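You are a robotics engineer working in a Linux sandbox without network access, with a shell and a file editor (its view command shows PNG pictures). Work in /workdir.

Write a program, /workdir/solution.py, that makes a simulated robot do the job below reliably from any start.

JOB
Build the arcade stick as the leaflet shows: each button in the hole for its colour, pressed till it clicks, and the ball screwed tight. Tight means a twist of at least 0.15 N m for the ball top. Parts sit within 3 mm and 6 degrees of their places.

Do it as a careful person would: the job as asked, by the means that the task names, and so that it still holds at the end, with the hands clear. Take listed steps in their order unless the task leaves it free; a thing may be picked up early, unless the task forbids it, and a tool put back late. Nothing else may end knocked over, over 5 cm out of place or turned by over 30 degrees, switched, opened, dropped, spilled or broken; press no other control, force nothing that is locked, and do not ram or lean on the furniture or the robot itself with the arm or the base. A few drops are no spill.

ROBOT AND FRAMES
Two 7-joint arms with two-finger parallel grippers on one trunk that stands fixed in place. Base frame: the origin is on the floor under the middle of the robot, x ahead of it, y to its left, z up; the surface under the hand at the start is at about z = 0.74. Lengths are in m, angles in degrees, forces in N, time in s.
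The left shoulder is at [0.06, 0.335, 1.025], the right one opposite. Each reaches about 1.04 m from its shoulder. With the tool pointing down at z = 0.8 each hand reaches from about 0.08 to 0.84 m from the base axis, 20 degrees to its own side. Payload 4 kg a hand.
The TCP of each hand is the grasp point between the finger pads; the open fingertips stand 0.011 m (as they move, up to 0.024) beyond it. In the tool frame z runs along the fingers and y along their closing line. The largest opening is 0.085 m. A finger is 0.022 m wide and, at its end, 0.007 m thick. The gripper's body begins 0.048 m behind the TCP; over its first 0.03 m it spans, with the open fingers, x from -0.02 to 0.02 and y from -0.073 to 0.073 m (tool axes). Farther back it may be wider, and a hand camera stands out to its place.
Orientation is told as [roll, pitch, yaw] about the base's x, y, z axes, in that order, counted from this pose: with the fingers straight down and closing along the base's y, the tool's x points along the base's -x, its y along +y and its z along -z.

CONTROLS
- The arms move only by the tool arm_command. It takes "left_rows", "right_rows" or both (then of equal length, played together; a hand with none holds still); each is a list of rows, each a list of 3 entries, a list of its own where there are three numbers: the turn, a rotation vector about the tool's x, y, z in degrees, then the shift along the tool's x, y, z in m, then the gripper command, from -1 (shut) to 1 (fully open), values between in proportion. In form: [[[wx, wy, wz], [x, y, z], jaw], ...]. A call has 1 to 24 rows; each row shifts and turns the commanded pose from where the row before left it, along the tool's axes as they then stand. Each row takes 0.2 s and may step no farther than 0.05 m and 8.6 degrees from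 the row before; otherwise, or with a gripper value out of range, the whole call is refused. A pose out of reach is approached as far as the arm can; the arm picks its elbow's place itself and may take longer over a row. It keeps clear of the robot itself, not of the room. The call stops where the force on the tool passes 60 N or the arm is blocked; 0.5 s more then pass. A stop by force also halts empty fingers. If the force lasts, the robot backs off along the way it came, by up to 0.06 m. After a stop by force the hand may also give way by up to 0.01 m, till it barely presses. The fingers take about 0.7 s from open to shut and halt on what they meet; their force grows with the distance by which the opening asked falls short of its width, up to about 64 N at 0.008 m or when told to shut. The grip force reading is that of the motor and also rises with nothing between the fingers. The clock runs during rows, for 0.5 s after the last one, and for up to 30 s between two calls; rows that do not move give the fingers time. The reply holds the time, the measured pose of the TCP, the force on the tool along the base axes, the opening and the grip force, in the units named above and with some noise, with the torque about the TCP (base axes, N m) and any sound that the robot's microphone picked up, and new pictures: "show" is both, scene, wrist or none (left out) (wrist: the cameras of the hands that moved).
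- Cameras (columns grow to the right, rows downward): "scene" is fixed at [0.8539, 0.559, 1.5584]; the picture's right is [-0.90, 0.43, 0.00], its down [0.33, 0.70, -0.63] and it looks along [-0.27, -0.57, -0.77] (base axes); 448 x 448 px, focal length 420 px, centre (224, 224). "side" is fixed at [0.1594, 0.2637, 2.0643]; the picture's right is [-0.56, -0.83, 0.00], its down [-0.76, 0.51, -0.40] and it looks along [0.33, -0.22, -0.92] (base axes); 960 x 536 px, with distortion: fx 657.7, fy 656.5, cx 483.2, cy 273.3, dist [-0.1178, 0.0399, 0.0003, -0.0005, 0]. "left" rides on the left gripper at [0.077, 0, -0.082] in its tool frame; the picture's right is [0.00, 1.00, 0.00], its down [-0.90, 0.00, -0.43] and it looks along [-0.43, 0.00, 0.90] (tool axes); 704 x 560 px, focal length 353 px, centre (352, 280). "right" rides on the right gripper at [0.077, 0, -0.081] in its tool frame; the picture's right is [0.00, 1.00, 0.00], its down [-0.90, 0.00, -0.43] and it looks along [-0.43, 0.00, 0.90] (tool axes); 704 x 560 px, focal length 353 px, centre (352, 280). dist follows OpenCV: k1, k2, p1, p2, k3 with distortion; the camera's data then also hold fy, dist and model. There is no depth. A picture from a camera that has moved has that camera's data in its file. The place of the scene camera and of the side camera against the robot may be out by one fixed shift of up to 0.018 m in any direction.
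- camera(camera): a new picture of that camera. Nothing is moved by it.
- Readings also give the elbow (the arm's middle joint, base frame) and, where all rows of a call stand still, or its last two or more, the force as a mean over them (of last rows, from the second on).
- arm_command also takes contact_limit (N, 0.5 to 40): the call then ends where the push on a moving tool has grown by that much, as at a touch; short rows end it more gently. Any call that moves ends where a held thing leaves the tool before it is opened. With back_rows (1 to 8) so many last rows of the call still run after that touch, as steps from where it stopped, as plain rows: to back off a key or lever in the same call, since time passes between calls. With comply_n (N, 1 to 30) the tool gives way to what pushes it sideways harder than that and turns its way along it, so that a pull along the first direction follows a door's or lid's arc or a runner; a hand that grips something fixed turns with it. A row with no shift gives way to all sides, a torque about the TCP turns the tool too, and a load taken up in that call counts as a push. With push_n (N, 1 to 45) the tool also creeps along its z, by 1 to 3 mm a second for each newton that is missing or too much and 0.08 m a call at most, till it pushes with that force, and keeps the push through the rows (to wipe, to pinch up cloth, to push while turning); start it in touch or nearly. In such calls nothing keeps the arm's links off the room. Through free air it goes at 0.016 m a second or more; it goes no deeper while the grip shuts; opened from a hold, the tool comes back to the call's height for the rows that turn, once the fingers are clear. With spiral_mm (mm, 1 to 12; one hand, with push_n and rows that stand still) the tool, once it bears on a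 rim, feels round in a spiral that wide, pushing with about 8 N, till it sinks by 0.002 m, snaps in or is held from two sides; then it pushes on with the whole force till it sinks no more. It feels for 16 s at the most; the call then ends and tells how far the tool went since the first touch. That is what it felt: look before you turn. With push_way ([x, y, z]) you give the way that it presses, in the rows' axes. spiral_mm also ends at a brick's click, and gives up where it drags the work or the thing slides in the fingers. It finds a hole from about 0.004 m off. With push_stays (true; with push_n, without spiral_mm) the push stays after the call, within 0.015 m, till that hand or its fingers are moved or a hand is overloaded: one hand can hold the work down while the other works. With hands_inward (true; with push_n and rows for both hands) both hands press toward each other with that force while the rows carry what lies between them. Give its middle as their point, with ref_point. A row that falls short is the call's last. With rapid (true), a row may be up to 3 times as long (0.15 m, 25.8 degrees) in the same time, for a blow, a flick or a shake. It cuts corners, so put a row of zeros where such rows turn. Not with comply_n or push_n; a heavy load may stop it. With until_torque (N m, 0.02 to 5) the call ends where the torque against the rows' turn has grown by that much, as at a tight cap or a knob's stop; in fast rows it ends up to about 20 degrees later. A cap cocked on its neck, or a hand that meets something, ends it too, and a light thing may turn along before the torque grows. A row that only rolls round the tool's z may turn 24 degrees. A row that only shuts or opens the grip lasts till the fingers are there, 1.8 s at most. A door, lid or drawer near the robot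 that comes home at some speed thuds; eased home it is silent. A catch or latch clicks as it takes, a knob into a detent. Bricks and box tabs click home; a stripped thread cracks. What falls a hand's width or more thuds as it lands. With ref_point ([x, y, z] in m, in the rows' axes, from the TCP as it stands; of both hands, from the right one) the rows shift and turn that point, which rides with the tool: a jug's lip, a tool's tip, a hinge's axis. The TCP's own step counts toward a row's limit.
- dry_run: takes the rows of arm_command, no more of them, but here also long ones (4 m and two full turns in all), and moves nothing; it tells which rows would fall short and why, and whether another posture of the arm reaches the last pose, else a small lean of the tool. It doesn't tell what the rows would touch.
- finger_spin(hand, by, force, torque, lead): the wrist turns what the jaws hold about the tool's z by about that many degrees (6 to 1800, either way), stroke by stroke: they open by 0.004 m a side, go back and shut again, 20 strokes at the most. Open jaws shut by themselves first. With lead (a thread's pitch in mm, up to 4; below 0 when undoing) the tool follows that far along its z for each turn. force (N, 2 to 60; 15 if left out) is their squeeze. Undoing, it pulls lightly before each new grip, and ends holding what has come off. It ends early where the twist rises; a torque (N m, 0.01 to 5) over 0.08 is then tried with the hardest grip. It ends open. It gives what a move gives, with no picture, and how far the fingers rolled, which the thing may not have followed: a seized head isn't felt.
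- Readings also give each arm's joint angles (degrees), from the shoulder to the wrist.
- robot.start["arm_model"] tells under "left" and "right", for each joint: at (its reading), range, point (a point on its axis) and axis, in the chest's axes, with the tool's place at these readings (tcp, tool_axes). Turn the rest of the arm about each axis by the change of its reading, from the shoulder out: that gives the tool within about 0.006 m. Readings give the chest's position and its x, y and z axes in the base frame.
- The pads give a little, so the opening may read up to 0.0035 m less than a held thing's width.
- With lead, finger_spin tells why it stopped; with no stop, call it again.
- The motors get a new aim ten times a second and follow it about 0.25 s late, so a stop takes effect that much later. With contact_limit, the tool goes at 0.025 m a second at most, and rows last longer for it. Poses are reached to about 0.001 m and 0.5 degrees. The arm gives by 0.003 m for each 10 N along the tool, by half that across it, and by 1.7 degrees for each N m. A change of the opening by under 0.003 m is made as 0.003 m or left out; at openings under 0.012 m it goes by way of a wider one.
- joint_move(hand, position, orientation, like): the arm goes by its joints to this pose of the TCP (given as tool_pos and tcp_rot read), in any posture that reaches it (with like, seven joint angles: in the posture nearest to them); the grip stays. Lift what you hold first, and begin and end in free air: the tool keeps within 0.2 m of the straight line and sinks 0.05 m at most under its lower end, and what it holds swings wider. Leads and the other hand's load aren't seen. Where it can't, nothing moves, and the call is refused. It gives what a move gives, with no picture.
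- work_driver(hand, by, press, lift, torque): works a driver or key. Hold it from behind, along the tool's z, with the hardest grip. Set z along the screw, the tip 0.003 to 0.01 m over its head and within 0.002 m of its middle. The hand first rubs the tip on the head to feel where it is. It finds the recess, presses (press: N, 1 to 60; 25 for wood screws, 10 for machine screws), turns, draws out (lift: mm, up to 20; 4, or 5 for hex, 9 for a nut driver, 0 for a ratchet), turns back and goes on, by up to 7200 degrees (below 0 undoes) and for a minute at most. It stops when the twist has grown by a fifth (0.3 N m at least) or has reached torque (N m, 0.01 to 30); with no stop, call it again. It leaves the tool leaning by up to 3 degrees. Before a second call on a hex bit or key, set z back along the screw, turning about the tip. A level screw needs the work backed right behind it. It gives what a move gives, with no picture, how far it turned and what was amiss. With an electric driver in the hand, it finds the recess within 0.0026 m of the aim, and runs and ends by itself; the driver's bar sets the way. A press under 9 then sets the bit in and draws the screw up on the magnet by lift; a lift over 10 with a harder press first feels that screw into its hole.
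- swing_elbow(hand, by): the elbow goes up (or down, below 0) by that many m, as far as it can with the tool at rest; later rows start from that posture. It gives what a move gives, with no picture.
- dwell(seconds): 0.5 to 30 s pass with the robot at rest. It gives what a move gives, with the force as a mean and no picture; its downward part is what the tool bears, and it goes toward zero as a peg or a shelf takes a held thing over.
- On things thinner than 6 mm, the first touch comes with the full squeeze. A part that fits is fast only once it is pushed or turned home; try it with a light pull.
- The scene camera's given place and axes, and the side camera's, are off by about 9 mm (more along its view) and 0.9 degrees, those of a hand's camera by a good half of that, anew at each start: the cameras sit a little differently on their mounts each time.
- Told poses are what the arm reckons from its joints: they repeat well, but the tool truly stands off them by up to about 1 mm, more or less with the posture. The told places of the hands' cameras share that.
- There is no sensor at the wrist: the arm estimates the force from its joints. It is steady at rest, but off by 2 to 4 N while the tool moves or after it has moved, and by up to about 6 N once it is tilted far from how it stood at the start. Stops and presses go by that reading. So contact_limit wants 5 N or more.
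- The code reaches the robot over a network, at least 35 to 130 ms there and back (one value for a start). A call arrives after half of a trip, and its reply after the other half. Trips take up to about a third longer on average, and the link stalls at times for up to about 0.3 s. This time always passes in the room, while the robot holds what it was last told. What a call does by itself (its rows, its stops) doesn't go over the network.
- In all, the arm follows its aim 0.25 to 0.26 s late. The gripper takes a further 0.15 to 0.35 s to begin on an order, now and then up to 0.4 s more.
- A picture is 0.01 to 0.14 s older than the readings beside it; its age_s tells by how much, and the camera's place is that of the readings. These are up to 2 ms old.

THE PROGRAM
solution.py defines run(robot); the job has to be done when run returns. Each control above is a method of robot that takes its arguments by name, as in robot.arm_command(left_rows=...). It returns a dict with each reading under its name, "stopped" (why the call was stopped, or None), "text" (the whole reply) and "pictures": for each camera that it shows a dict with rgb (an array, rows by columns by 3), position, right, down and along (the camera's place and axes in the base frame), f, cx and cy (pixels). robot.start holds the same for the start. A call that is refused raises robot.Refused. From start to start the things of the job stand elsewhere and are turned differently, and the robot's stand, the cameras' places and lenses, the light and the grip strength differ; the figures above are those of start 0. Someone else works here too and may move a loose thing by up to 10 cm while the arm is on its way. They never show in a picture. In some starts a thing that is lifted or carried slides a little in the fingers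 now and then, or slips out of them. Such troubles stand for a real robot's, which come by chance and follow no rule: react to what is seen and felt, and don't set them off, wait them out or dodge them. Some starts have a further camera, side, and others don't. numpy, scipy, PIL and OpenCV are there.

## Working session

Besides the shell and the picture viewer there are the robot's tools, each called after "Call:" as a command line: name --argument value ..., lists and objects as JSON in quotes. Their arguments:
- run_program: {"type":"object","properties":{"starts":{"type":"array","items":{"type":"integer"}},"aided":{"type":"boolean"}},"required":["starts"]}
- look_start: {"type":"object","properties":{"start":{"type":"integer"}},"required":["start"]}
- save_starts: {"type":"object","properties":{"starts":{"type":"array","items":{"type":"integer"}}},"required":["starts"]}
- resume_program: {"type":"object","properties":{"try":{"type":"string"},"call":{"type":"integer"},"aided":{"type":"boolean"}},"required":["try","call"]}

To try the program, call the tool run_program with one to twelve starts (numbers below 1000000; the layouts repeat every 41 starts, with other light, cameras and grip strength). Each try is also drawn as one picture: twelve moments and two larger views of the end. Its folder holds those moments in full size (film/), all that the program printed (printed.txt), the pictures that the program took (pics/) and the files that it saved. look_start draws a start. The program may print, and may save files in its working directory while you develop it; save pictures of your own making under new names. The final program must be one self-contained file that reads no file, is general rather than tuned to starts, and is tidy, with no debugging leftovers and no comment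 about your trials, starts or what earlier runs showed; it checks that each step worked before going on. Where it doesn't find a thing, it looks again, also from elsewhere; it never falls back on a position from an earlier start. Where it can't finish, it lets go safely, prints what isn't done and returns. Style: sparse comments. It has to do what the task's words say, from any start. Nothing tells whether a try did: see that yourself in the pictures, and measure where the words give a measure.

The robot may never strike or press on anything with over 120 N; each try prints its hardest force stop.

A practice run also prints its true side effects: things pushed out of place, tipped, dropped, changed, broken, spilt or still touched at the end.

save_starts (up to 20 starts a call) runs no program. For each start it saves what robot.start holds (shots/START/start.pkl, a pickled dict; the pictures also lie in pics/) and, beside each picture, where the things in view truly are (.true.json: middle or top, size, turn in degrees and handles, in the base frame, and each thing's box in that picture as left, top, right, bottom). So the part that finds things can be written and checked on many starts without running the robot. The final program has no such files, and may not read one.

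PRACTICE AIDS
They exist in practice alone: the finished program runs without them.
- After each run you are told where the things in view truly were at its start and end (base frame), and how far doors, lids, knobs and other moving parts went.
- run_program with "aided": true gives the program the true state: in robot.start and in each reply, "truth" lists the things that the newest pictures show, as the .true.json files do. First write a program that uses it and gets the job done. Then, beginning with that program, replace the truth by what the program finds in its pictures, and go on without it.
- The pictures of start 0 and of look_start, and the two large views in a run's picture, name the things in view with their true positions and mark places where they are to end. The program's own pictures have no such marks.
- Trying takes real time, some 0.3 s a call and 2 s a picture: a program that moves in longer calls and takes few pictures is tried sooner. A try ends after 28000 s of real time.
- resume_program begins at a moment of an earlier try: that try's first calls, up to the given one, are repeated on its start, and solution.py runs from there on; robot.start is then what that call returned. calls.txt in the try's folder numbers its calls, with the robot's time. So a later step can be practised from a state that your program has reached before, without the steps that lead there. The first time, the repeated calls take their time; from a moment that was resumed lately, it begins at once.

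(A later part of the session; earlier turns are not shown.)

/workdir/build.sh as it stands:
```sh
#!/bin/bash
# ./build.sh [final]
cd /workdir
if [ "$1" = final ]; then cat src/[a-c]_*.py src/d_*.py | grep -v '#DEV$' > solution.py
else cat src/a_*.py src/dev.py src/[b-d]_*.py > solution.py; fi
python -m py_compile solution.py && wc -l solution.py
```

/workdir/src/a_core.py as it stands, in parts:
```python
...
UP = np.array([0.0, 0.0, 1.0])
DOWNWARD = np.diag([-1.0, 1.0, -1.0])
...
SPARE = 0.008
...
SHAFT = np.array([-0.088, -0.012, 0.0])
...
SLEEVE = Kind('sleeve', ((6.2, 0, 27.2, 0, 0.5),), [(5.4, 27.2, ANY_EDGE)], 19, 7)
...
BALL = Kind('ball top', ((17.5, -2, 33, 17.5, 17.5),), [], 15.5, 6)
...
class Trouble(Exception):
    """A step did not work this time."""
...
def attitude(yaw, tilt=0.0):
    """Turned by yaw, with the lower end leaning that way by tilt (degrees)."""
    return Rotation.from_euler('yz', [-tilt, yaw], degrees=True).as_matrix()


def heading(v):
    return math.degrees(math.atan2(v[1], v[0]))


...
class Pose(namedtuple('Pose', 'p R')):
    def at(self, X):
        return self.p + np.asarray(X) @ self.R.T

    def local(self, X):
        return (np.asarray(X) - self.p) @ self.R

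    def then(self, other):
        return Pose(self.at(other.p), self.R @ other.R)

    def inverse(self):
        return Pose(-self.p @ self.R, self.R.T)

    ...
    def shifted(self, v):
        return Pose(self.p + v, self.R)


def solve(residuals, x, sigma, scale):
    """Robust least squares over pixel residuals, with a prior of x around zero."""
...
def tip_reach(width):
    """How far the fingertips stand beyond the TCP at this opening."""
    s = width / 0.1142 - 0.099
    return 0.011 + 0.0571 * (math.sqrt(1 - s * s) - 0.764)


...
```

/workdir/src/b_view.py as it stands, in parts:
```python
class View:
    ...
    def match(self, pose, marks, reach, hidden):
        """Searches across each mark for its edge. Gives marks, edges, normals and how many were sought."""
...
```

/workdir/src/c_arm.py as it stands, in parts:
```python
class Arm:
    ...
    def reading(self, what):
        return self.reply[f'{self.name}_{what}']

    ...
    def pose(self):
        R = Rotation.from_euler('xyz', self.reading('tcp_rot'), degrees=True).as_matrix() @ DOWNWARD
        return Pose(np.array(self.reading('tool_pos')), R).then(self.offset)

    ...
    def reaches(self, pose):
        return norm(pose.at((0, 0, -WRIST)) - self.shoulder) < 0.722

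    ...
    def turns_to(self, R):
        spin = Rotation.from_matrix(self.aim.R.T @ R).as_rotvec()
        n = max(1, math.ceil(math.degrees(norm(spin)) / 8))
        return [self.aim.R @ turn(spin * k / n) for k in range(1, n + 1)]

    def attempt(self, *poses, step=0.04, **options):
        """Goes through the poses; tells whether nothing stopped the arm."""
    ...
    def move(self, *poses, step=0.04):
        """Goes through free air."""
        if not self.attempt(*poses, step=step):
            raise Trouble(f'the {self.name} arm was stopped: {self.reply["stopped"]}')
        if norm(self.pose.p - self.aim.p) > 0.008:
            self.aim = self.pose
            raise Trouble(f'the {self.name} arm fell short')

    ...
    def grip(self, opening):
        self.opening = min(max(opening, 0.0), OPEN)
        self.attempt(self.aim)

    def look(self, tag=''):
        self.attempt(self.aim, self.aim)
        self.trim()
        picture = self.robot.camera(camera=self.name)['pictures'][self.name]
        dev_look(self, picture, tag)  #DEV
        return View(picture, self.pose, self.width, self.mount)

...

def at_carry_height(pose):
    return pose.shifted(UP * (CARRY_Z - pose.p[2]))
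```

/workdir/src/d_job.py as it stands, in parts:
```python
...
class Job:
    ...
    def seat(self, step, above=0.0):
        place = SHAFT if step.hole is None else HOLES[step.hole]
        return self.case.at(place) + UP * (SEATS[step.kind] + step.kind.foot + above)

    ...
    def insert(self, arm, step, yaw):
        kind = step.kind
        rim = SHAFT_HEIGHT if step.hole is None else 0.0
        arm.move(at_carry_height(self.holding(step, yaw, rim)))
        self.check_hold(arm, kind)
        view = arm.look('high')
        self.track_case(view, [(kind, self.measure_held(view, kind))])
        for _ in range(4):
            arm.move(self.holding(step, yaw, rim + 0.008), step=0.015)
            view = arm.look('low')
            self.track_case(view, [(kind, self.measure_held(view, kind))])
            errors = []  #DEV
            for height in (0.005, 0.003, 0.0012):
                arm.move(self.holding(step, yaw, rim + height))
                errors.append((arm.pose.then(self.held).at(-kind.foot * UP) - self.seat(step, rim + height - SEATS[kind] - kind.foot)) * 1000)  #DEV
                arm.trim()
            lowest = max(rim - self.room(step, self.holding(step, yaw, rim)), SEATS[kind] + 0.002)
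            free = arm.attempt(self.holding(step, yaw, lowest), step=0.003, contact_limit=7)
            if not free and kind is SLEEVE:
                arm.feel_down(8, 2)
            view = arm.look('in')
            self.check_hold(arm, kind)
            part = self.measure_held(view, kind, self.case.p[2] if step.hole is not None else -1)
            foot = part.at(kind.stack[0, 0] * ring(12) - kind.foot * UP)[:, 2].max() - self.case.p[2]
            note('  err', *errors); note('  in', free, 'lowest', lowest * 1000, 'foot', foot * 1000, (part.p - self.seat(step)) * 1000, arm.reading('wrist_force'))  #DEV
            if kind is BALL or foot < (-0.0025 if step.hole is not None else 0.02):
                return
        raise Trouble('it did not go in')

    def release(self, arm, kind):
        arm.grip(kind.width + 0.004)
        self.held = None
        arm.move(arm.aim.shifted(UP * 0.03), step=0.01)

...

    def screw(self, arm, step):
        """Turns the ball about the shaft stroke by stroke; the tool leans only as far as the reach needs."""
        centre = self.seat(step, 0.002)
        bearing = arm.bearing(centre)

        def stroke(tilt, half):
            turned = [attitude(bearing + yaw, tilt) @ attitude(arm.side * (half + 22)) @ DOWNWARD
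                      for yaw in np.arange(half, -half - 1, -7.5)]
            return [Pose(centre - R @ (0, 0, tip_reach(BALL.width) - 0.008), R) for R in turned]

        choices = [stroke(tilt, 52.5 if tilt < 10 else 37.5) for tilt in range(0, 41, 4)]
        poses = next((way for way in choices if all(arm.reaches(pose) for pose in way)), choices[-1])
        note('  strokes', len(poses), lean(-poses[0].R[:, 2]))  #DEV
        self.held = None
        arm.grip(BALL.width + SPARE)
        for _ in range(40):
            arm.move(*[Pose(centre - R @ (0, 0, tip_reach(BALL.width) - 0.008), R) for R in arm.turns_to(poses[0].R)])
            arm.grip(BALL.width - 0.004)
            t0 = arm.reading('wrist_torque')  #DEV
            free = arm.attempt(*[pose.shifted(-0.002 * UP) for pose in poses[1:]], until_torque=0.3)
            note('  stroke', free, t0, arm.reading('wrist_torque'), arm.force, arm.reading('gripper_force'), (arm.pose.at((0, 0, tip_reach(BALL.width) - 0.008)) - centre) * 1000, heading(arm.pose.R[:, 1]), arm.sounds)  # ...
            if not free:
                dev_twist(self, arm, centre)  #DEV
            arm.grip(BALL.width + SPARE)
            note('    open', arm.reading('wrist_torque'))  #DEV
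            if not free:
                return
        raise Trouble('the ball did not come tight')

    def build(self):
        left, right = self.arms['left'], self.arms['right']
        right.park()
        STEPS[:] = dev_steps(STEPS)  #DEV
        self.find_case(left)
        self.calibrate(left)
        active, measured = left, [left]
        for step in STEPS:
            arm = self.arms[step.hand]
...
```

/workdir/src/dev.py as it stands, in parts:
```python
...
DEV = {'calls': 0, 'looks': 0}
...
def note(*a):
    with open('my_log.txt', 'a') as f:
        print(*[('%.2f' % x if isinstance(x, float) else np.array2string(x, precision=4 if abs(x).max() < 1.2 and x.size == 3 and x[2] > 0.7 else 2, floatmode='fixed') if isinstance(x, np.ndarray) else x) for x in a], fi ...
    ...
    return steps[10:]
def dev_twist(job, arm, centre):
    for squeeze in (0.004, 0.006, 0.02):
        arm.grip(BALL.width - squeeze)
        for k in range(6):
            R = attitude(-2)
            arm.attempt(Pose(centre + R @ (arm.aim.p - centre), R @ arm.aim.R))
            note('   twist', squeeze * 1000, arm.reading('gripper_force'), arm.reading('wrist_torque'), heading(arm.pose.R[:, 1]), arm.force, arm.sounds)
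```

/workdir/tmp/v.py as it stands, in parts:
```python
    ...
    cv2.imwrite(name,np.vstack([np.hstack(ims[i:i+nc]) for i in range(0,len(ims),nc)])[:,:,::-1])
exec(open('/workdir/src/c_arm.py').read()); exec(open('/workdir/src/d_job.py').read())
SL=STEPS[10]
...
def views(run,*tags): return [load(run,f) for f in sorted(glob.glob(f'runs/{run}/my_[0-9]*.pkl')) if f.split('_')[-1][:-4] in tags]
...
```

```bash
cd /workdir && awk '$1>=92 && $1<=142' runs/010_start11/my_calls.txt | cut -c1-300; sed -n 95,104p runs/010_start11/calls.txt | cut -c1-600
```

```text
92 111.8 l [0.7419, -0.0232, 0.8589] [-0.4, -15.8, -7.4] e [ 0.71 -0.38  1.36] F [-0.7, 0.1, 4.0] [-0.03, 0.11, 0.18] w 0.034 30.4 [25.9, 65.0, -14.1, 34.9, 20.1, 66.9, 151.5] [0.405, 0.169, 1.2039] []
93 112.8 l [0.7419, -0.0231, 0.8589] [-0.4, -15.8, -7.4] e [ 0.71 -0.28  1.36] F [0.0, 0.0, 4.7] [-0.02, 0.1, 0.18] w 0.034 30.2 [25.9, 64.9, -14.1, 35.0, 20.1, 66.8, 151.5] [0.4049, 0.1691, 1.205] []
95 114.2 l [0.7413, -0.0227, 0.8577] [-0.4, -15.8, -7.4] e [-0.25  0.26 -0.52] F [-1.2, -0.5, 1.4] [0.16, 0.05, 0.11] w 0.0432 0.0 [25.8, 64.8, -14.1, 35.4, 20.1, 66.5, 151.4] [0.4049, 0.1691, 1.205] []
96 116.8 l [0.7406, -0.0229, 0.8549] [-13.9, -7.8, 70.2] e [-0.13  0.39 -0.1 ] F [0.4, -0.2, 2.0] [0.06, 0.31, 0.06] w 0.0432 0.0 [31.4, 67.2, -0.3, 29.3, 11.1, 71.5, 76.8] [0.3939, 0.1329, 1.1879] []
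97 118.0 l [0.7405, -0.023, 0.8541] [-13.9, -7.9, 70.2] e [-0.23  0.29 -0.9 ] F [-0.5, 0.5, 2.1] [0.02, 0.24, 0.03] w 0.0344 18.0 [31.4, 67.2, -0.3, 29.4, 11.2, 71.5, 76.9] [0.3939, 0.1329, 1.1879] []
98 121.4 l [0.7433, -0.0204, 0.854] [-14.2, -8.3, -4.8] e [ 1.25 -1.17  1.  ] F [2.7, -2.7, 2.4] [-0.19, -0.06, 0.09] w 0.0344 18.1 [17.7, 69.2, -24.6, 28.3, 13.0, 71.7, 158.8] [0.4361, 0.2168, 1.1771] []
99 123.1 l [0.7432, -0.0204, 0.8537] [-14.2, -8.2, -4.9] e [ 1.15 -1.17  0.7 ] F [0.1, -0.6, -0.1] [-0.05, -0.01, 0.05] w 0.0432 0.0 [17.7, 69.2, -24.6, 28.2, 12.9, 71.8, 158.9] [0.436, 0.217, 1.1762] []
100 125.7 l [0.7409, -0.0226, 0.8552] [-13.9, -8.1, 70.1] e [0.18 0.69 0.2 ] F [-1.3, -0.6, 1.8] [0.08, -0.07, 0.15] w 0.0432 0.1 [31.2, 67.2, -1.2, 29.2, 12.2, 71.7, 76.7] [0.3949, 0.1341, 1.1879] []
101 127.1 l [0.7406, -0.0225, 0.8543] [-13.9, -8.0, 70.3] e [-0.13  0.79 -0.7 ] F [-1.1, -0.6, 1.5] [0.1, -0.03, 0.14] w 0.034 16.2 [31.2, 67.2, -1.1, 29.4, 12.2, 71.5, 76.5] [0.394, 0.133, 1.188] []
102 129.7 l [0.7436, -0.02, 0.8541] [-14.1, -8.6, -4.9] e [ 1.56 -0.77  1.1 ] F [5.0, -6.3, 3.0] [0.05, 0.06, 0.06] w 0.034 16.3 [17.4, 69.1, -25.5, 28.9, 14.0, 71.2, 158.6] [0.4359, 0.218, 1.178] []
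103 131.3 l [0.7435, -0.02, 0.854] [-14.1, -8.6, -5.1] e [ 1.46 -0.77  1.  ] F [0.5, -1.5, 1.5] [0.13, 0.16, 0.04] w 0.0436 0.0 [17.4, 69.1, -25.5, 28.8, 14.0, 71.3, 158.8] [0.436, 0.2181, 1.1769] []
104 133.9 l [0.7413, -0.022, 0.8552] [-14.1, -7.9, 70.3] e [0.58 1.29 0.2 ] F [0.1, -0.8, 1.4] [0.12, 0.12, 0.14] w 0.0436 0.1 [31.0, 67.1, -2.1, 29.6, 13.1, 71.3, 76.2] [0.3952, 0.1352, 1.189] []
105 135.3 l [0.7408, -0.0213, 0.8546] [-14.2, -7.9, 70.3] e [ 0.08  1.99 -0.4 ] F [0.2, 0.1, 1.0] [0.03, 0.17, 0.14] w 0.0344 16.6 [30.9, 66.8, -2.1, 30.4, 13.1, 70.8, 76.1] [0.3941, 0.1359, 1.1907] []
106 137.9 l [0.7446, -0.02, 0.8546] [-14.2, -8.6, -4.8] e [ 2.55 -0.77  1.6 ] F [6.2, -5.8, 1.7] [-0.15, -0.04, 0.26] w 0.0344 17.4 [17.2, 69.2, -26.3, 28.6, 14.7, 71.3, 158.4] [0.436, 0.22, 1.177] []
107 139.5 l [0.7445, -0.0201, 0.8545] [-14.3, -8.6, -4.9] e [ 2.46 -0.87  1.5 ] F [-0.5, -0.5, -0.1] [-0.1, 0.0, 0.24] w 0.0432 0.1 [17.2, 69.3, -26.3, 28.5, 14.7, 71.4, 158.5] [0.4371, 0.2192, 1.1758] []
108 142.3 l [0.7407, -0.0206, 0.8546] [-14.0, -7.8, 70.1] e [-0.02  2.69 -0.4 ] F [-0.3, -0.7, 0.8] [0.13, 0.02, 0.07] w 0.0432 0.1 [30.6, 66.9, -3.0, 30.1, 13.7, 71.2, 76.3] [0.3958, 0.1381, 1.19] []
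109 143.7 l [0.7408, -0.0208, 0.8551] [-14.0, -7.8, 70.1] e [0.08 2.49 0.1 ] F [0.0, -0.8, 1.0] [0.14, 0.06, 0.06] w 0.034 16.3 [30.6, 66.8, -3.0, 30.2, 13.7, 71.1, 76.2] [0.396, 0.1381, 1.1911] []
110 147.2 l [0.7449, -0.0198, 0.8551] [-14.3, -8.8, -5.1] e [ 2.86 -0.57  2.1 ] F [6.4, -5.6, 1.5] [-0.28, -0.04, 0.13] w 0.034 16.7 [17.0, 69.2, -27.1, 28.9, 15.3, 71.1, 158.6] [0.4371, 0.2208, 1.177] []
111 148.8 l [0.7449, -0.0199, 0.8549] [-14.3, -8.8, -5.2] e [ 2.86 -0.67  1.9 ] F [-0.3, 0.0, 0.6] [-0.19, 0.04, 0.08] w 0.0428 0.1 [17.0, 69.2, -27.0, 28.8, 15.3, 71.2, 158.7] [0.4371, 0.2208, 1.177] []
112 151.6 l [0.7414, -0.0202, 0.8549] [-14.0, -7.9, 70.2] e [ 0.68  3.09 -0.1 ] F [1.1, -1.0, 0.7] [0.18, 0.24, 0.21] w 0.0428 0.1 [30.5, 67.0, -3.5, 29.9, 14.4, 71.3, 76.0] [0.396, 0.1379, 1.1902] []
113 152.8 l [0.7411, -0.0199, 0.8557] [-13.9, -8.0, 70.2] e [0.38 3.39 0.7 ] F [-2.7, 1.6, 2.5] [0.13, 0.21, 0.11] w 0.0344 16.2 [30.5, 67.0, -3.5, 29.7, 14.4, 71.6, 76.1] [0.3959, 0.138, 1.1891] []
114 156.2 l [0.7457, -0.0196, 0.8554] [-14.5, -8.9, -4.6] e [ 3.66 -0.37  2.39] F [9.2, -6.9, 2.2] [-0.14, -0.11, 0.15] w 0.0344 16.4 [16.8, 69.0, -27.5, 29.4, 15.8, 70.6, 157.9] [0.4369, 0.2229, 1.1781] []
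115 157.6 l [0.7456, -0.0198, 0.8553] [-14.5, -9.0, -4.6] e [ 3.56 -0.57  2.29] F [0.3, -0.5, 0.9] [-0.1, -0.02, 0.1] w 0.0432 0.1 [16.8, 69.0, -27.5, 29.5, 15.8, 70.5, 157.9] [0.4369, 0.2229, 1.1781] []
116 160.3 l [0.7414, -0.0204, 0.8555] [-14.0, -7.9, 70.2] e [0.68 2.89 0.5 ] F [0.1, -1.6, 0.0] [0.1, 0.1, -0.01] w 0.0432 0.0 [30.3, 67.0, -4.1, 29.7, 14.9, 71.5, 75.9] [0.3971, 0.1391, 1.189] []
117 161.5 l [0.7409, -0.0195, 0.8555] [-14.0, -7.9, 70.3] e [0.18 3.79 0.5 ] F [0.3, -1.5, -0.2] [0.11, 0.11, 0.06] w 0.0344 15.9 [30.3, 66.9, -4.1, 30.1, 14.9, 71.3, 75.8] [0.3971, 0.1399, 1.1911] []
118 164.1 l [0.7456, -0.0198, 0.8551] [-14.4, -8.8, -4.7] e [ 3.56 -0.57  2.09] F [8.3, -8.2, -0.3] [-0.08, -0.2, 0.12] w 0.0344 16.3 [16.7, 69.3, -28.1, 28.9, 16.3, 71.1, 157.9] [0.438, 0.2231, 1.177] []
119 165.7 l [0.7454, -0.02, 0.855] [-14.4, -8.8, -4.8] e [ 3.36 -0.77  1.99] F [-0.6, -1.5, -0.9] [0.03, -0.08, 0.08] w 0.0432 0.0 [16.8, 69.3, -28.1, 28.9, 16.4, 71.1, 158.0] [0.438, 0.2231, 1.1761] []
120 168.3 l [0.7417, -0.019, 0.8555] [-13.8, -8.0, 70.0] e [0.98 4.29 0.5 ] F [-1.0, 0.0, 1.7] [-0.11, -0.03, 0.14] w 0.0432 0.0 [30.2, 67.2, -4.6, 29.4, 15.5, 71.8, 76.1] [0.3981, 0.14, 1.1879] []
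121 169.5 l [0.7408, -0.0187, 0.8556] [-13.7, -8.1, 70.1] e [0.07 4.59 0.6 ] F [-3.5, 1.9, 1.2] [-0.16, -0.08, 0.17] w 0.0344 20.5 [30.2, 67.2, -4.6, 29.3, 15.5, 72.1, 76.1] [0.3981, 0.14, 1.1879] []
122 172.1 l [0.7456, -0.0196, 0.8551] [-14.4, -9.0, -4.6] e [ 3.56 -0.37  2.09] F [8.5, -8.0, 1.7] [-0.15, -0.2, 0.22] w 0.0344 20.7 [16.6, 69.1, -28.5, 29.5, 16.8, 70.6, 157.6] [0.4369, 0.2241, 1.1781] []
123 173.7 l [0.7455, -0.0198, 0.8549] [-14.4, -9.0, -4.7] e [ 3.46 -0.57  1.89] F [-0.6, -0.4, 1.3] [-0.02, -0.07, 0.14] w 0.0432 0.1 [16.7, 69.2, -28.5, 29.3, 16.8, 70.7, 157.7] [0.438, 0.223, 1.177] []
124 176.3 l [0.7421, -0.0181, 0.8551] [-14.1, -8.0, 70.4] e [1.38 5.19 0.1 ] F [-2.1, -0.3, 0.2] [0.03, -0.23, 0.15] w 0.0432 0.1 [30.0, 66.8, -4.9, 30.3, 15.9, 71.1, 75.5] [0.397, 0.1409, 1.1911] []
125 177.8 l [0.7402, -0.018, 0.8555] [-13.7, -8.3, 70.2] e [-0.53  5.29  0.5 ] F [-5.5, 0.9, 1.5] [0.06, -0.12, 0.05] w 0.0344 16.1 [30.2, 66.9, -4.8, 30.0, 16.0, 71.7, 75.7] [0.3968, 0.14, 1.1899] []
126 180.3 l [0.7455, -0.0195, 0.8553] [-14.5, -8.6, -4.9] e [ 3.46 -0.28  2.29] F [7.6, -7.6, 0.0] [-0.22, -0.1, 0.21] w 0.0344 16.5 [16.6, 69.6, -29.0, 28.3, 17.1, 71.7, 158.0] [0.439, 0.2231, 1.1741] []
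127 182.0 l [0.7454, -0.0197, 0.8552] [-14.4, -8.6, -4.9] e [ 3.36 -0.47  2.19] F [0.1, 0.4, -0.3] [-0.21, 0.01, 0.13] w 0.0432 0.0 [16.7, 69.6, -28.9, 28.2, 17.1, 71.7, 158.1] [0.439, 0.2231, 1.1741] []
128 184.7 l [0.7421, -0.0181, 0.8553] [-14.2, -8.2, 70.4] e [1.38 5.19 0.3 ] F [-0.6, -0.3, 0.7] [0.05, -0.03, 0.16] w 0.0432 0.1 [30.0, 66.9, -5.2, 30.4, 16.3, 71.1, 75.3] [0.3971, 0.1409, 1.1911] []
129 185.9 l [0.7395, -0.0173, 0.8553] [-13.7, -8.0, 70.1] e [-1.23  5.99  0.3 ] F [-6.1, 2.4, 2.5] [0.2, 0.17, 0.1] w 0.0344 21.0 [29.9, 66.7, -5.3, 30.6, 16.2, 71.4, 75.6] [0.3971, 0.1421, 1.1921] []
130 188.5 l [0.7456, -0.0197, 0.8552] [-14.4, -8.7, -4.8] e [ 3.56 -0.47  2.19] F [6.5, -10.9, -1.3] [0.06, -0.29, 0.23] w 0.0348 20.8 [16.6, 69.5, -29.2, 28.5, 17.4, 71.5, 157.8] [0.4381, 0.2239, 1.1751] []
131 190.1 l [0.7455, -0.0198, 0.855] [-14.4, -8.7, -4.9] e [ 3.46 -0.57  1.99] F [-1.2, -1.8, -1.7] [0.12, -0.19, 0.15] w 0.0432 0.2 [16.7, 69.6, -29.2, 28.3, 17.4, 71.6, 157.9] [0.4389, 0.2229, 1.1741] []
132 192.7 l [0.7422, -0.0171, 0.8563] [-13.9, -7.9, 70.2] e [1.47 6.19 1.3 ] F [-2.0, -0.4, 1.0] [0.13, -0.16, 0.12] w 0.0432 0.0 [29.7, 67.0, -5.7, 29.8, 16.4, 71.7, 75.7] [0.3991, 0.143, 1.1901] []
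133 194.1 l [0.7388, -0.0166, 0.8557] [-13.4, -8.1, 70.0] e [-1.93  6.7   0.71] F [-8.2, 4.2, 2.4] [0.01, 0.18, 0.11] w 0.034 15.9 [29.8, 67.0, -5.7, 29.9, 16.5, 72.2, 75.8] [0.3979, 0.142, 1.19] []
134 196.7 l [0.7457, -0.0192, 0.8552] [-14.3, -8.8, -4.6] e [3.65 0.03 2.2 ] F [7.4, -8.8, 0.6] [-0.33, -0.11, 0.2] w 0.034 16.6 [16.5, 69.3, -29.4, 29.1, 17.8, 71.1, 157.4] [0.4379, 0.225, 1.176] []
135 198.3 l [0.7456, -0.0194, 0.8551] [-14.3, -8.8, -4.6] e [ 3.55 -0.17  2.1 ] F [-0.9, 0.6, 0.2] [-0.28, -0.05, 0.14] w 0.0428 0.0 [16.5, 69.4, -29.4, 28.9, 17.8, 71.1, 157.4] [0.438, 0.224, 1.176] []
136 201.2 l [0.742, -0.0171, 0.856] [-14.0, -8.0, 70.4] e [1.28 6.19 1.  ] F [-0.4, -1.2, -2.0] [0.09, 0.09, 0.24] w 0.0428 0.1 [29.7, 66.8, -5.9, 30.3, 16.8, 71.3, 75.3] [0.3982, 0.1429, 1.1909] []
137 202.9 l [0.7387, -0.0156, 0.8553] [-13.4, -8.1, 70.1] e [-2.03  7.69  0.31] F [-7.1, 2.3, 0.6] [0.2, 0.34, 0.21] w 0.0344 20.6 [29.7, 66.9, -6.0, 30.3, 16.8, 71.9, 75.6] [0.3982, 0.1429, 1.1909] []
138 205.6 l [0.7451, -0.0193, 0.8548] [-14.3, -8.7, -4.9] e [ 3.06 -0.07  1.8 ] F [7.9, -10.3, 0.3] [-0.05, -0.02, 0.13] w 0.0344 20.4 [16.5, 69.5, -29.7, 28.8, 18.0, 71.4, 157.7] [0.4391, 0.224, 1.175] []
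139 207.2 l [0.7451, -0.0194, 0.8548] [-14.3, -8.7, -4.9] e [ 3.06 -0.17  1.8 ] F [0.8, 0.1, 0.2] [-0.11, 0.08, 0.03] w 0.0432 0.1 [16.6, 69.6, -29.7, 28.6, 18.0, 71.5, 157.7] [0.4388, 0.224, 1.1741] []
140 209.8 l [0.7421, -0.015, 0.8561] [-14.1, -8.2, 70.5] e [1.38 8.29 1.1 ] F [-2.8, 1.5, 0.7] [0.19, -0.18, 0.02] w 0.0436 0.6 [29.6, 66.5, -6.0, 31.0, 17.1, 70.9, 75.1] [0.3981, 0.1439, 1.193] []
141 211.2 l [0.7434, -0.0165, 0.8843] [-13.9, -8.2, 70.3] e [ 1.3 -1.5  0.6] F [-1.0, -1.4, 1.5] [0.15, -0.03, 0.14] w 0.0432 0.0 [29.8, 66.6, -6.2, 25.7, 16.8, 76.1, 76.7] [0.3969, 0.1432, 1.1931] []
142 213.7 l [0.653, 0.325, 0.9346] [0.1, 0.3, 24.4] e [1.68 0.14 0.13] F [-0.8, 0.4, -1.5] [-0.07, -0.09, 0.19] w 0.0848 0.0 [-10.3, 46.2, -23.7, 60.9, 17.3, 76.4, 144.6] [0.3558, 0.3899, 1.318] []
95 114.2 s arm_command
96 116.8 s arm_command
97 118.0 s arm_command
98 121.4 s arm_command
99 123.1 s arm_command
100 125.7 s arm_command
101 127.1 s arm_command
102 129.7 s arm_command
103 131.3 s arm_command
104 133.9 s arm_command
```

```bash
cd /workdir && cat > tmp/s3.py <<'E'
exec(open('tmp/v.py').read())
import ast
P={}
for l in open('runs/010_start11/my_calls.txt'):
    m=re.match(r'(\d+) \S+ l (\[.*?\]) (\[.*?\]) e .*? F (\[.*?\])',l)
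    if m: P[int(m[1])]=(Pose(np.array(ast.literal_eval(m[2])),Rotation.from_euler('xyz',ast.literal_eval(m[3]),degrees=True).as_matrix()@DOWNWARD),m[4])
v=views('010_start11','in')[-1]; print('shaft',v.case.at(SHAFT)*1000, 'ball',v.tool.then(v.held).p*1000)
z=0.8395
for k in range(97,139,4):
    A,B=P[k][0],P[k+1][0]
    M=B.then(A.inverse())
    c=np.linalg.lstsq((np.eye(3)-M.R)[:2,:2],(M.p+M.R[:,2]*z)[:2],rcond=None)[0]
    print(k,c*1000,A.local(np.r_[c,z])*1000,P[k][1],P[k+1][1])
E
python tmp/s3.py
```

```text
shaft [744.03 -22.13 795.15] ball [744.68 -22.43 841.  ]
97 [743.59 -23.63] [ 1.56  0.46 14.85] [-0.5, 0.5, 2.1] [2.7, -2.7, 2.4]
101 [743.76 -23.33] [ 1.78  0.38 15.05] [-1.1, -0.6, 1.5] [5.0, -6.3, 3.0]
105 [743.63 -23.25] [ 2.95  0.42 15.2 ] [0.2, 0.1, 1.0] [6.2, -5.8, 1.7]
109 [743.56 -23.18] [ 3.41  0.39 15.65] [0.0, -0.8, 1.0] [6.4, -5.6, 1.5]
113 [743.59 -23.  ] [ 4.31  0.49 16.11] [-2.7, 1.6, 2.5] [9.2, -6.9, 2.2]
117 [743.09 -22.93] [ 4.67  0.63 15.82] [0.3, -1.5, -0.2] [8.3, -8.2, -0.3]
121 [742.59 -22.55] [ 5.25  0.77 15.78] [-3.5, 1.9, 1.2] [8.5, -8.0, 1.7]
125 [741.76 -22.35] [ 5.83  0.77 15.58] [-5.5, 0.9, 1.5] [7.6, -7.6, 0.0]
129 [740.94 -22.69] [ 6.74  0.46 15.34] [-6.1, 2.4, 2.5] [6.5, -10.9, -1.3]
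133 [740.46 -22.67] [ 7.36  0.01 15.74] [-8.2, 4.2, 2.4] [7.4, -8.8, 0.6]
137 [739.4  -21.83] [ 7.79  0.74 15.09] [-7.1, 2.3, 0.6] [7.9, -10.3, 0.3]
```

```bash
cd /workdir && python - <<'E'
p='src/d_job.py'; s=open(p).read()
s=s.replace("if not free and kind is SLEEVE:","if not free and kind is not BALL:")
a=s.index("    def screw(self"); b=s.index("    def build(self)")
s=s[:a]+'''    def screw(self, arm, step):
        """Turns the ball about the shaft stroke by stroke; the tool leans only as far as the reach needs."""
        centre = self.seat(step, 0.002)
        bearing = arm.bearing(centre)

        def around(turns):
            return [Pose(centre - R @ (0, 0, tip_reach(BALL.width) - 0.008), R) for R in turns]

        for tilt in range(0, 41, 4):
            half = 52.5 if tilt < 10 else 37.5
            stroke = [attitude(bearing + yaw, tilt) @ attitude(arm.side * (half + 22)) @ DOWNWARD
                      for yaw in np.arange(half, -half - 1, -7.5)]
            if all(arm.reaches(pose) for pose in around(stroke)):
                break
        note('  strokes', len(stroke), tilt)  #DEV
        self.held = None
        arm.let_go(BALL.width + SPARE)
        for _ in range(40):
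            arm.move(*around(arm.turns_to(stroke[0])))
            arm.grip(BALL.width - 0.004)
            start = arm.pose
            t0 = arm.reading('wrist_torque')  #DEV
            free = arm.attempt(*[pose.shifted(-0.001 * UP) for pose in around(stroke[1:])], until_torque=0.3)
            note('  stroke', free, t0, arm.reading('wrist_torque'), arm.force, arm.reading('gripper_force'), (pivot(start, arm.pose, centre[2]) - centre) * 1000, (arm.pose.p[2] - start.p[2]) * 1000, heading(arm.pose.then(start.inverse()).R[:, 0]), arm.sounds)  #DEV
            if free:
                centre = (centre + pivot(start, arm.pose, centre[2])) / 2
            if not free:  #DEV
                dev_twist(self, arm, centre)  #DEV
            arm.let_go(BALL.width + SPARE)
            note('    open', arm.reading('wrist_torque'))  #DEV
            if not free:
                return
        raise Trouble('the ball did not come tight')

'''+s[b:]
s=s.replace("""        arm.grip(kind.width + 0.004)
        self.held = None""","""        arm.let_go(kind.width + 0.004)
        self.held = None""")
open(p,'w').write(s)
p='src/c_arm.py'; s=open(p).read()
s=s.replace("""    def look(self""","""    def let_go(self, opening):
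        self.grip(opening)
        self.aim = self.pose

    def look(self""")
s=s.replace("""def at_carry_height""","""def pivot(start, end, height):
    \"\"\"The point at this height about which the tool has turned.\"\"\"
    shift, R = end.then(start.inverse())
    return np.append(np.linalg.solve(np.eye(2) - R[:2, :2], shift[:2] + R[:2, 2] * height), height)


def at_carry_height""")
open(p,'w').write(s)
p='src/dev.py'; s=open(p).read()
a=s.index("def dev_twist")
s=s[:a]+'''def dev_twist(job, arm, centre):
    for squeeze in (0.004, 0.006, 0.02):
        arm.let_go(BALL.width + SPARE)
        R = attitude(14)
        arm.attempt(Pose(centre + R @ (arm.aim.p - centre), R @ arm.aim.R))
        arm.grip(BALL.width - squeeze)
        note('   gripped', arm.reading('wrist_torque'), heading(arm.pose.R[:, 1]))
        for k in range(7):
            R = attitude(-2)
            arm.attempt(Pose(centre + R @ (arm.aim.p - centre), R @ arm.aim.R))
            note('   twist', squeeze * 1000, arm.reading('gripper_force'), arm.reading('wrist_torque'), heading(arm.pose.R[:, 1]), arm.force, arm.sounds)


'''
open(p,'w').write(s)
E
./build.sh
```

```text
967 solution.py
```

Call:
run_program --starts '[3,11]'

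```text
start 3: the program ran to its end; ended at 231 s after 155 calls; force stops 0; side effects: none; picture: runs/011_start3/film.png
truly, at the start (base frame, m): arcade stick middle [0.562, -0.035, 0.785], turned -8.0 degrees; shaft sleeve middle [0.645, 0.355, 0.757], turned 90.0 degrees; dust washer middle [0.645, 0.295, 0.757], turned 90.0 degrees; arcade button middle [0.612, -0.36, 0.758], turned 89.0 degrees; arcade button middle [0.549, -0.229, 0.758], turned 89.0 degrees; arcade button middle [0.64, -0.221, 0.758], turned -134.0 degrees; arcade button middle [0.548, -0.294, 0.758], turned 89.0 degrees; arcade button middle [0.547, -0.359, 0.758], turned 89.0 degrees; arcade button middle [0.613, -0.295, 0.758], turned 89.0 degrees; arcade button middle [0.669, -0.358, 0.758], turned -10.0 degrees; arcade button middle [0.678, -0.296, 0.758], turned 89.0 degrees; small arcade button middle [0.565, 0.358, 0.758], turned 90.0 degrees; small arcade button middle [0.567, 0.251, 0.758], turned 37.0 degrees; ball top middle [0.679, 0.225, 0.761], turned -74.0 degrees; bottom letter boxes door middle [0.547, -0.606, 1.07], turned to 0.0 degrees (shut 0.0, open 105.0); button tray middle [0.613, -0.295, 0.744], turned -91.0 degrees
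truly, at the end (base frame, m): arcade stick middle [0.562, -0.035, 0.785], turned -8.0 degrees; shaft sleeve middle [0.473, -0.035, 0.808], turned 50.0 degrees; dust washer middle [0.472, -0.035, 0.796], turned 50.0 degrees; arcade button middle [0.612, -0.36, 0.758], turned 89.0 degrees; arcade button middle [0.549, -0.229, 0.758], turned 89.0 degrees; arcade button middle [0.64, -0.221, 0.758], turned -134.0 degrees; arcade button middle [0.548, -0.294, 0.758], turned 89.0 degrees; arcade button middle [0.547, -0.359, 0.758], turned 89.0 degrees; arcade button middle [0.613, -0.295, 0.758], turned 89.0 degrees; arcade button middle [0.669, -0.358, 0.758], turned -10.0 degrees; arcade button middle [0.678, -0.296, 0.758], turned 89.0 degrees; small arcade button middle [0.565, 0.358, 0.758], turned 90.0 degrees; small arcade button middle [0.567, 0.251, 0.758], turned 37.0 degrees; ball top middle [0.473, -0.034, 0.842], turned 71.0 degrees; bottom letter boxes door middle [0.547, -0.606, 1.07], turned to 0.0 degrees (shut 0.0, open 105.0); network plug middle [0.566, -0.438, 0.746], turned 90.0 degrees
truly, parts that move: bottom letter boxes door turns from 0 (shut) to 105 (open) degrees: 0 at the start, 0 to 0 on the way, 0 at the end

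start 11: the program ran to its end; ended at 200 s after 146 calls; force stops 0; side effects: none; picture: runs/011_start11/film.png
truly, at the start (base frame, m): arcade stick middle [0.718, 0.061, 0.785], turned 99.0 degrees; shaft sleeve middle [0.695, 0.405, 0.757], turned 90.0 degrees; dust washer middle [0.695, 0.345, 0.757], turned 90.0 degrees; arcade button middle [0.659, -0.314, 0.758], turned 180.0 degrees; arcade button middle [0.603, -0.155, 0.758], turned 26.0 degrees; arcade button middle [0.719, -0.232, 0.758], turned 165.0 degrees; arcade button middle [0.608, -0.223, 0.758], turned -51.0 degrees; arcade button middle [0.6, -0.305, 0.758], turned 90.0 degrees; arcade button middle [0.665, -0.24, 0.758], turned 90.0 degrees; arcade button middle [0.665, -0.175, 0.758], turned 90.0 degrees; arcade button middle [0.721, -0.308, 0.758], turned 52.0 degrees; small arcade button middle [0.615, 0.408, 0.758], turned 90.0 degrees; small arcade button middle [0.615, 0.352, 0.758], turned 90.0 degrees; ball top middle [0.7, 0.282, 0.76], turned -123.0 degrees; bottom letter boxes door middle [0.597, -0.556, 1.07], turned to 0.0 degrees (shut 0.0, open 105.0); network plug middle [0.616, -0.388, 0.746], turned 90.0 degrees
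truly, at the end (base frame, m): arcade stick middle [0.71, 0.064, 0.785], turned 97.0 degrees; shaft sleeve middle [0.733, -0.022, 0.808], turned 58.0 degrees; dust washer middle [0.733, -0.022, 0.796], turned 61.0 degrees; arcade button middle [0.659, -0.314, 0.758], turned 180.0 degrees; arcade button middle [0.603, -0.155, 0.758], turned 26.0 degrees; arcade button middle [0.719, -0.232, 0.758], turned 165.0 degrees; arcade button middle [0.608, -0.223, 0.758], turned -51.0 degrees; arcade button middle [0.6, -0.305, 0.758], turned 90.0 degrees; arcade button middle [0.665, -0.24, 0.758], turned 90.0 degrees; arcade button middle [0.665, -0.175, 0.758], turned 90.0 degrees; arcade button middle [0.721, -0.308, 0.758], turned 52.0 degrees; small arcade button middle [0.615, 0.408, 0.758], turned 90.0 degrees; small arcade button middle [0.615, 0.352, 0.758], turned 90.0 degrees; ball top middle [0.732, -0.022, 0.841], turned -64.0 degrees; bottom letter boxes door middle [0.597, -0.556, 1.07], turned to 0.0 degrees (shut 0.0, open 105.0); network plug middle [0.616, -0.388, 0.746], turned 90.0 degrees
truly, parts that move: bottom letter boxes door turns from 0 (shut) to 105 (open) degrees: 0 at the start, 0 to 0 on the way, 0 at the end
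```

```bash
cd /workdir && for r in runs/011_*; do tail -n +8 $r/my_log.txt | grep -v " look\|track\|  err\|held" | cut -c1-200; echo -----; done; grep -h "spiral\|felt\|sank" runs/011_start*/my_calls.txt | sed 's/.*\] \[\(.the\)/\1/' | cut -c1-300
```

```text
STEP sleeve black None t 20.70 call 17
  seen sle/bla(0.695,0.406)1.88 dus/bla(0.694,0.346)1.69 bal/red(0.698,0.284)1.68
  plan 1.92 16 26.42 -7.62
  near [-0.04  0.61  0.00] 1.71
  grip 0.01 35.20 [-1.1, 0.7, 2.3]
  in True lowest 2.00 foot 1.92 [0.12 0.05 2.14] [0.0, -0.4, 3.3]
STEP dust washer black None t 52.00 call 42
  seen dus/bla(0.694,0.347)1.75 bal/red(0.700,0.283)1.46
  plan 1.92 16 21.05 -7.57
  near [0.04 0.67 0.00] 1.88
  grip 0.04 29.10 [-0.5, 0.2, 0.1]
  in True lowest 5.50 foot 5.42 [-0.35 -0.14  5.59] [0.3, 0.6, 0.4]
STEP ball top red None t 83.80 call 69
  seen bal/red(0.698,0.283)1.52
  plan 1.92 16 15.38 -7.57
  near [ 0.67  1.32 -0.00] 1.61
  grip 0.03 30.30 [-0.2, -1.7, -0.5]
  in False lowest 29.00 foot 30.32 [ 0.10 -0.37  3.59] [-0.3, 0.2, 1.2]
  strokes 11 16
  stroke True [-0.1, 0.17, 0.0] [-0.14, -0.15, 0.12] [ 5.20 -4.50 -0.10] 16.00 [-0.43 -1.17  0.00] -0.20 -75.31 []
    open [-0.11, -0.08, 0.08]
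  stroke True [0.09, -0.13, 0.1] [0.07, -0.2, 0.14] [ 6.00 -7.70  1.40] 15.20 [-0.49 -0.28  0.00] -0.29 -75.06 []
    open [0.23, -0.01, 0.13]
  stroke True [-0.26, -0.16, 0.0] [-0.11, -0.29, 0.24] [ 8.70 -8.40  1.00] 16.50 [-1.20 -0.13  0.00] -0.21 -74.96 []
    open [-0.05, -0.24, 0.24]
  stroke True [-0.08, -0.03, 0.02] [-0.22, -0.05, 0.15] [ 8.20 -8.00  0.50] 16.20 [-2.41  1.91  0.00] -0.10 -74.71 []
    open [-0.1, 0.06, 0.1]
  stroke True [0.1, -0.08, 0.14] [0.08, -0.23, 0.23] [  7.50 -11.50   1.50] 16.00 [-4.14  1.05  0.00] -0.01 -74.84 []
    open [0.16, -0.12, 0.17]
  stroke True [-0.05, -0.32, 0.04] [0.0, 0.07, 0.21] [  5.80 -10.20   1.00] 16.40 [-5.80  2.64  0.00] -0.10 -75.13 []
    open [-0.05, 0.13, 0.13]
TROUBLE the left arm fell short
STEP ball top red None t 174.40 call 121
  seen 
  seen 
  seen 
  seen 
TROUBLE it was not found within reach
STEP ball top red None t 187.40 call 133
  seen 
  seen 
  seen 
  seen 
TROUBLE it was not found within reach
-----
STEP sleeve black None t 21.80 call 17
  seen dus/bla(0.642,0.295)2.00 sle/bla(0.643,0.355)1.80 bal/red(0.675,0.225)1.77
  plan 0.00 0 21.97 -21.90
  near [-0.04 -0.54  0.00] 1.63
  grip 0.01 32.70 [-1.9, 2.2, 0.2]
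  in False lowest 2.00 foot 0.75 [0.01 0.29 0.56] [-0.9, 2.6, 0.4]
STEP dust washer black None t 56.10 call 43
  seen dus/bla(0.642,0.295)1.99 bal/red(0.675,0.225)1.74
  plan 0.00 0 16.04 -21.89
  near [-0.03  0.08  0.00] 2.00
  grip 0.04 24.20 [-1.8, 1.1, -0.6]
  in False lowest 6.72 foot 26.86 [ 0.55 -0.75 25.53] [-4.9, 3.6, 5.3]
  in False lowest 7.13 foot 24.98 [-0.93  0.24 24.42] [-0.6, -1.2, 6.0]
  in False lowest 7.97 foot 7.14 [-2.48 -0.65  6.58] [-0.4, -1.3, 1.0]
STEP ball top red None t 151.60 call 90
  seen bal/red(0.675,0.225)1.74
  plan 0.00 0 9.85 -21.86
  near [ 1.20  0.62 -0.00] 1.47
  grip 0.03 25.10 [0.6, -1.2, 0.1]
  in False lowest 29.00 foot 31.05 [-0.19  0.14  3.90] [1.0, 0.1, 1.3]
  strokes 15 0
  stroke True [-0.17, 0.1, 0.06] [-0.22, -0.21, 0.1] [-1.80  2.60  3.10] 18.80 [1.02 0.37 0.00] -0.60 -105.40 []
    open [-0.25, 0.17, 0.07]
  stroke False [-0.16, -0.2, -0.03] [0.29, 0.08, 0.26] [-0.70 -0.60  0.70] 19.90 [0.48 0.09 0.00] -0.20 -35.90 []
   gripped [-0.29, -0.02, -0.07] 153.40
   twist 4.00 18.80 [-0.1, -0.18, 0.01] 151.80 [-1.70  0.50 -0.80] []
   twist 4.00 19.00 [-0.16, -0.25, 0.05] 149.50 [-1.80  0.90  0.90] []
   twist 4.00 18.30 [-0.2, -0.31, 0.07] 147.80 [-2.70  0.80  0.60] []
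   twist 4.00 19.00 [0.04, -0.07, 0.08] 145.60 [-0.9000 -1.0000  0.9000] []
   twist 4.00 18.00 [-0.25, -0.14, 0.11] 143.80 [-1.40  0.60  0.60] []
   twist 4.00 18.90 [-0.08, -0.18, 0.08] 141.50 [-1.90 -0.50 -1.00] []
   twist 4.00 18.70 [-0.29, -0.06, 0.14] 139.50 [-0.60  1.20 -0.20] []
   gripped [0.01, 0.16, 0.17] 153.70
   twist 6.00 25.00 [0.0, 0.05, 0.14] 151.50 [-0.50  0.40 -0.80] []
   twist 6.00 25.20 [-0.29, -0.17, 0.11] 149.60 [-2.20  1.20 -1.60] []
   twist 6.00 25.40 [-0.25, -0.12, 0.16] 147.60 [-1.50  1.20  0.90] []
   twist 6.00 25.70 [-0.03, -0.33, 0.12] 145.80 [-2.80 -0.30 -0.10] []
   twist 6.00 25.60 [-0.26, 0.09, 0.17] 143.50 [0.20 1.50 0.10] []
   twist 6.00 25.40 [-0.14, -0.13, 0.14] 141.50 [-1.30  1.10  0.50] []
   twist 6.00 25.20 [-0.1, -0.01, 0.14] 139.60 [-1.50  0.60  0.90] []
   gripped [0.12, -0.21, 0.01] 153.70
   twist 20.00 51.60 [0.0, 0.23, 0.01] 151.50 [ 1.90 -2.30 -0.10] []
   twist 20.00 51.60 [-0.54, -0.07, 0.04] 149.70 [-0.10  0.60 -0.20] []
   twist 20.00 51.80 [-0.12, -0.18, 0.06] 147.50 [-0.20 -2.10 -0.10] []
   twist 20.00 51.80 [-0.27, 0.11, 0.02] 145.50 [ 1.70 -0.70 -0.60] []
   twist 20.00 51.70 [-0.27, 0.18, -0.02] 143.60 [ 2.50 -0.70 -0.10] []
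   twist 20.00 51.90 [-0.06, -0.1, 0.03] 141.40 [-0.20 -1.60  1.90] []
   twist 20.00 51.90 [-0.28, 0.14, 0.01] 139.70 [ 1.30 -0.10  0.50] []
    open [-0.24, 0.13, -0.03]
-----
'the left tool went since the first touch: [-0.0001, 0.001, -0.0262]', 'stopped in row 2 (left hand): it sank and bears again, or is held from two sides; the commanded pose is now the measured one']
'the left tool went since the first touch: [-0.0034, 0.0, -0.019]', 'stopped in row 2 (left hand): it sank and bears again, or is held from two sides; the commanded pose is now the measured one']
```

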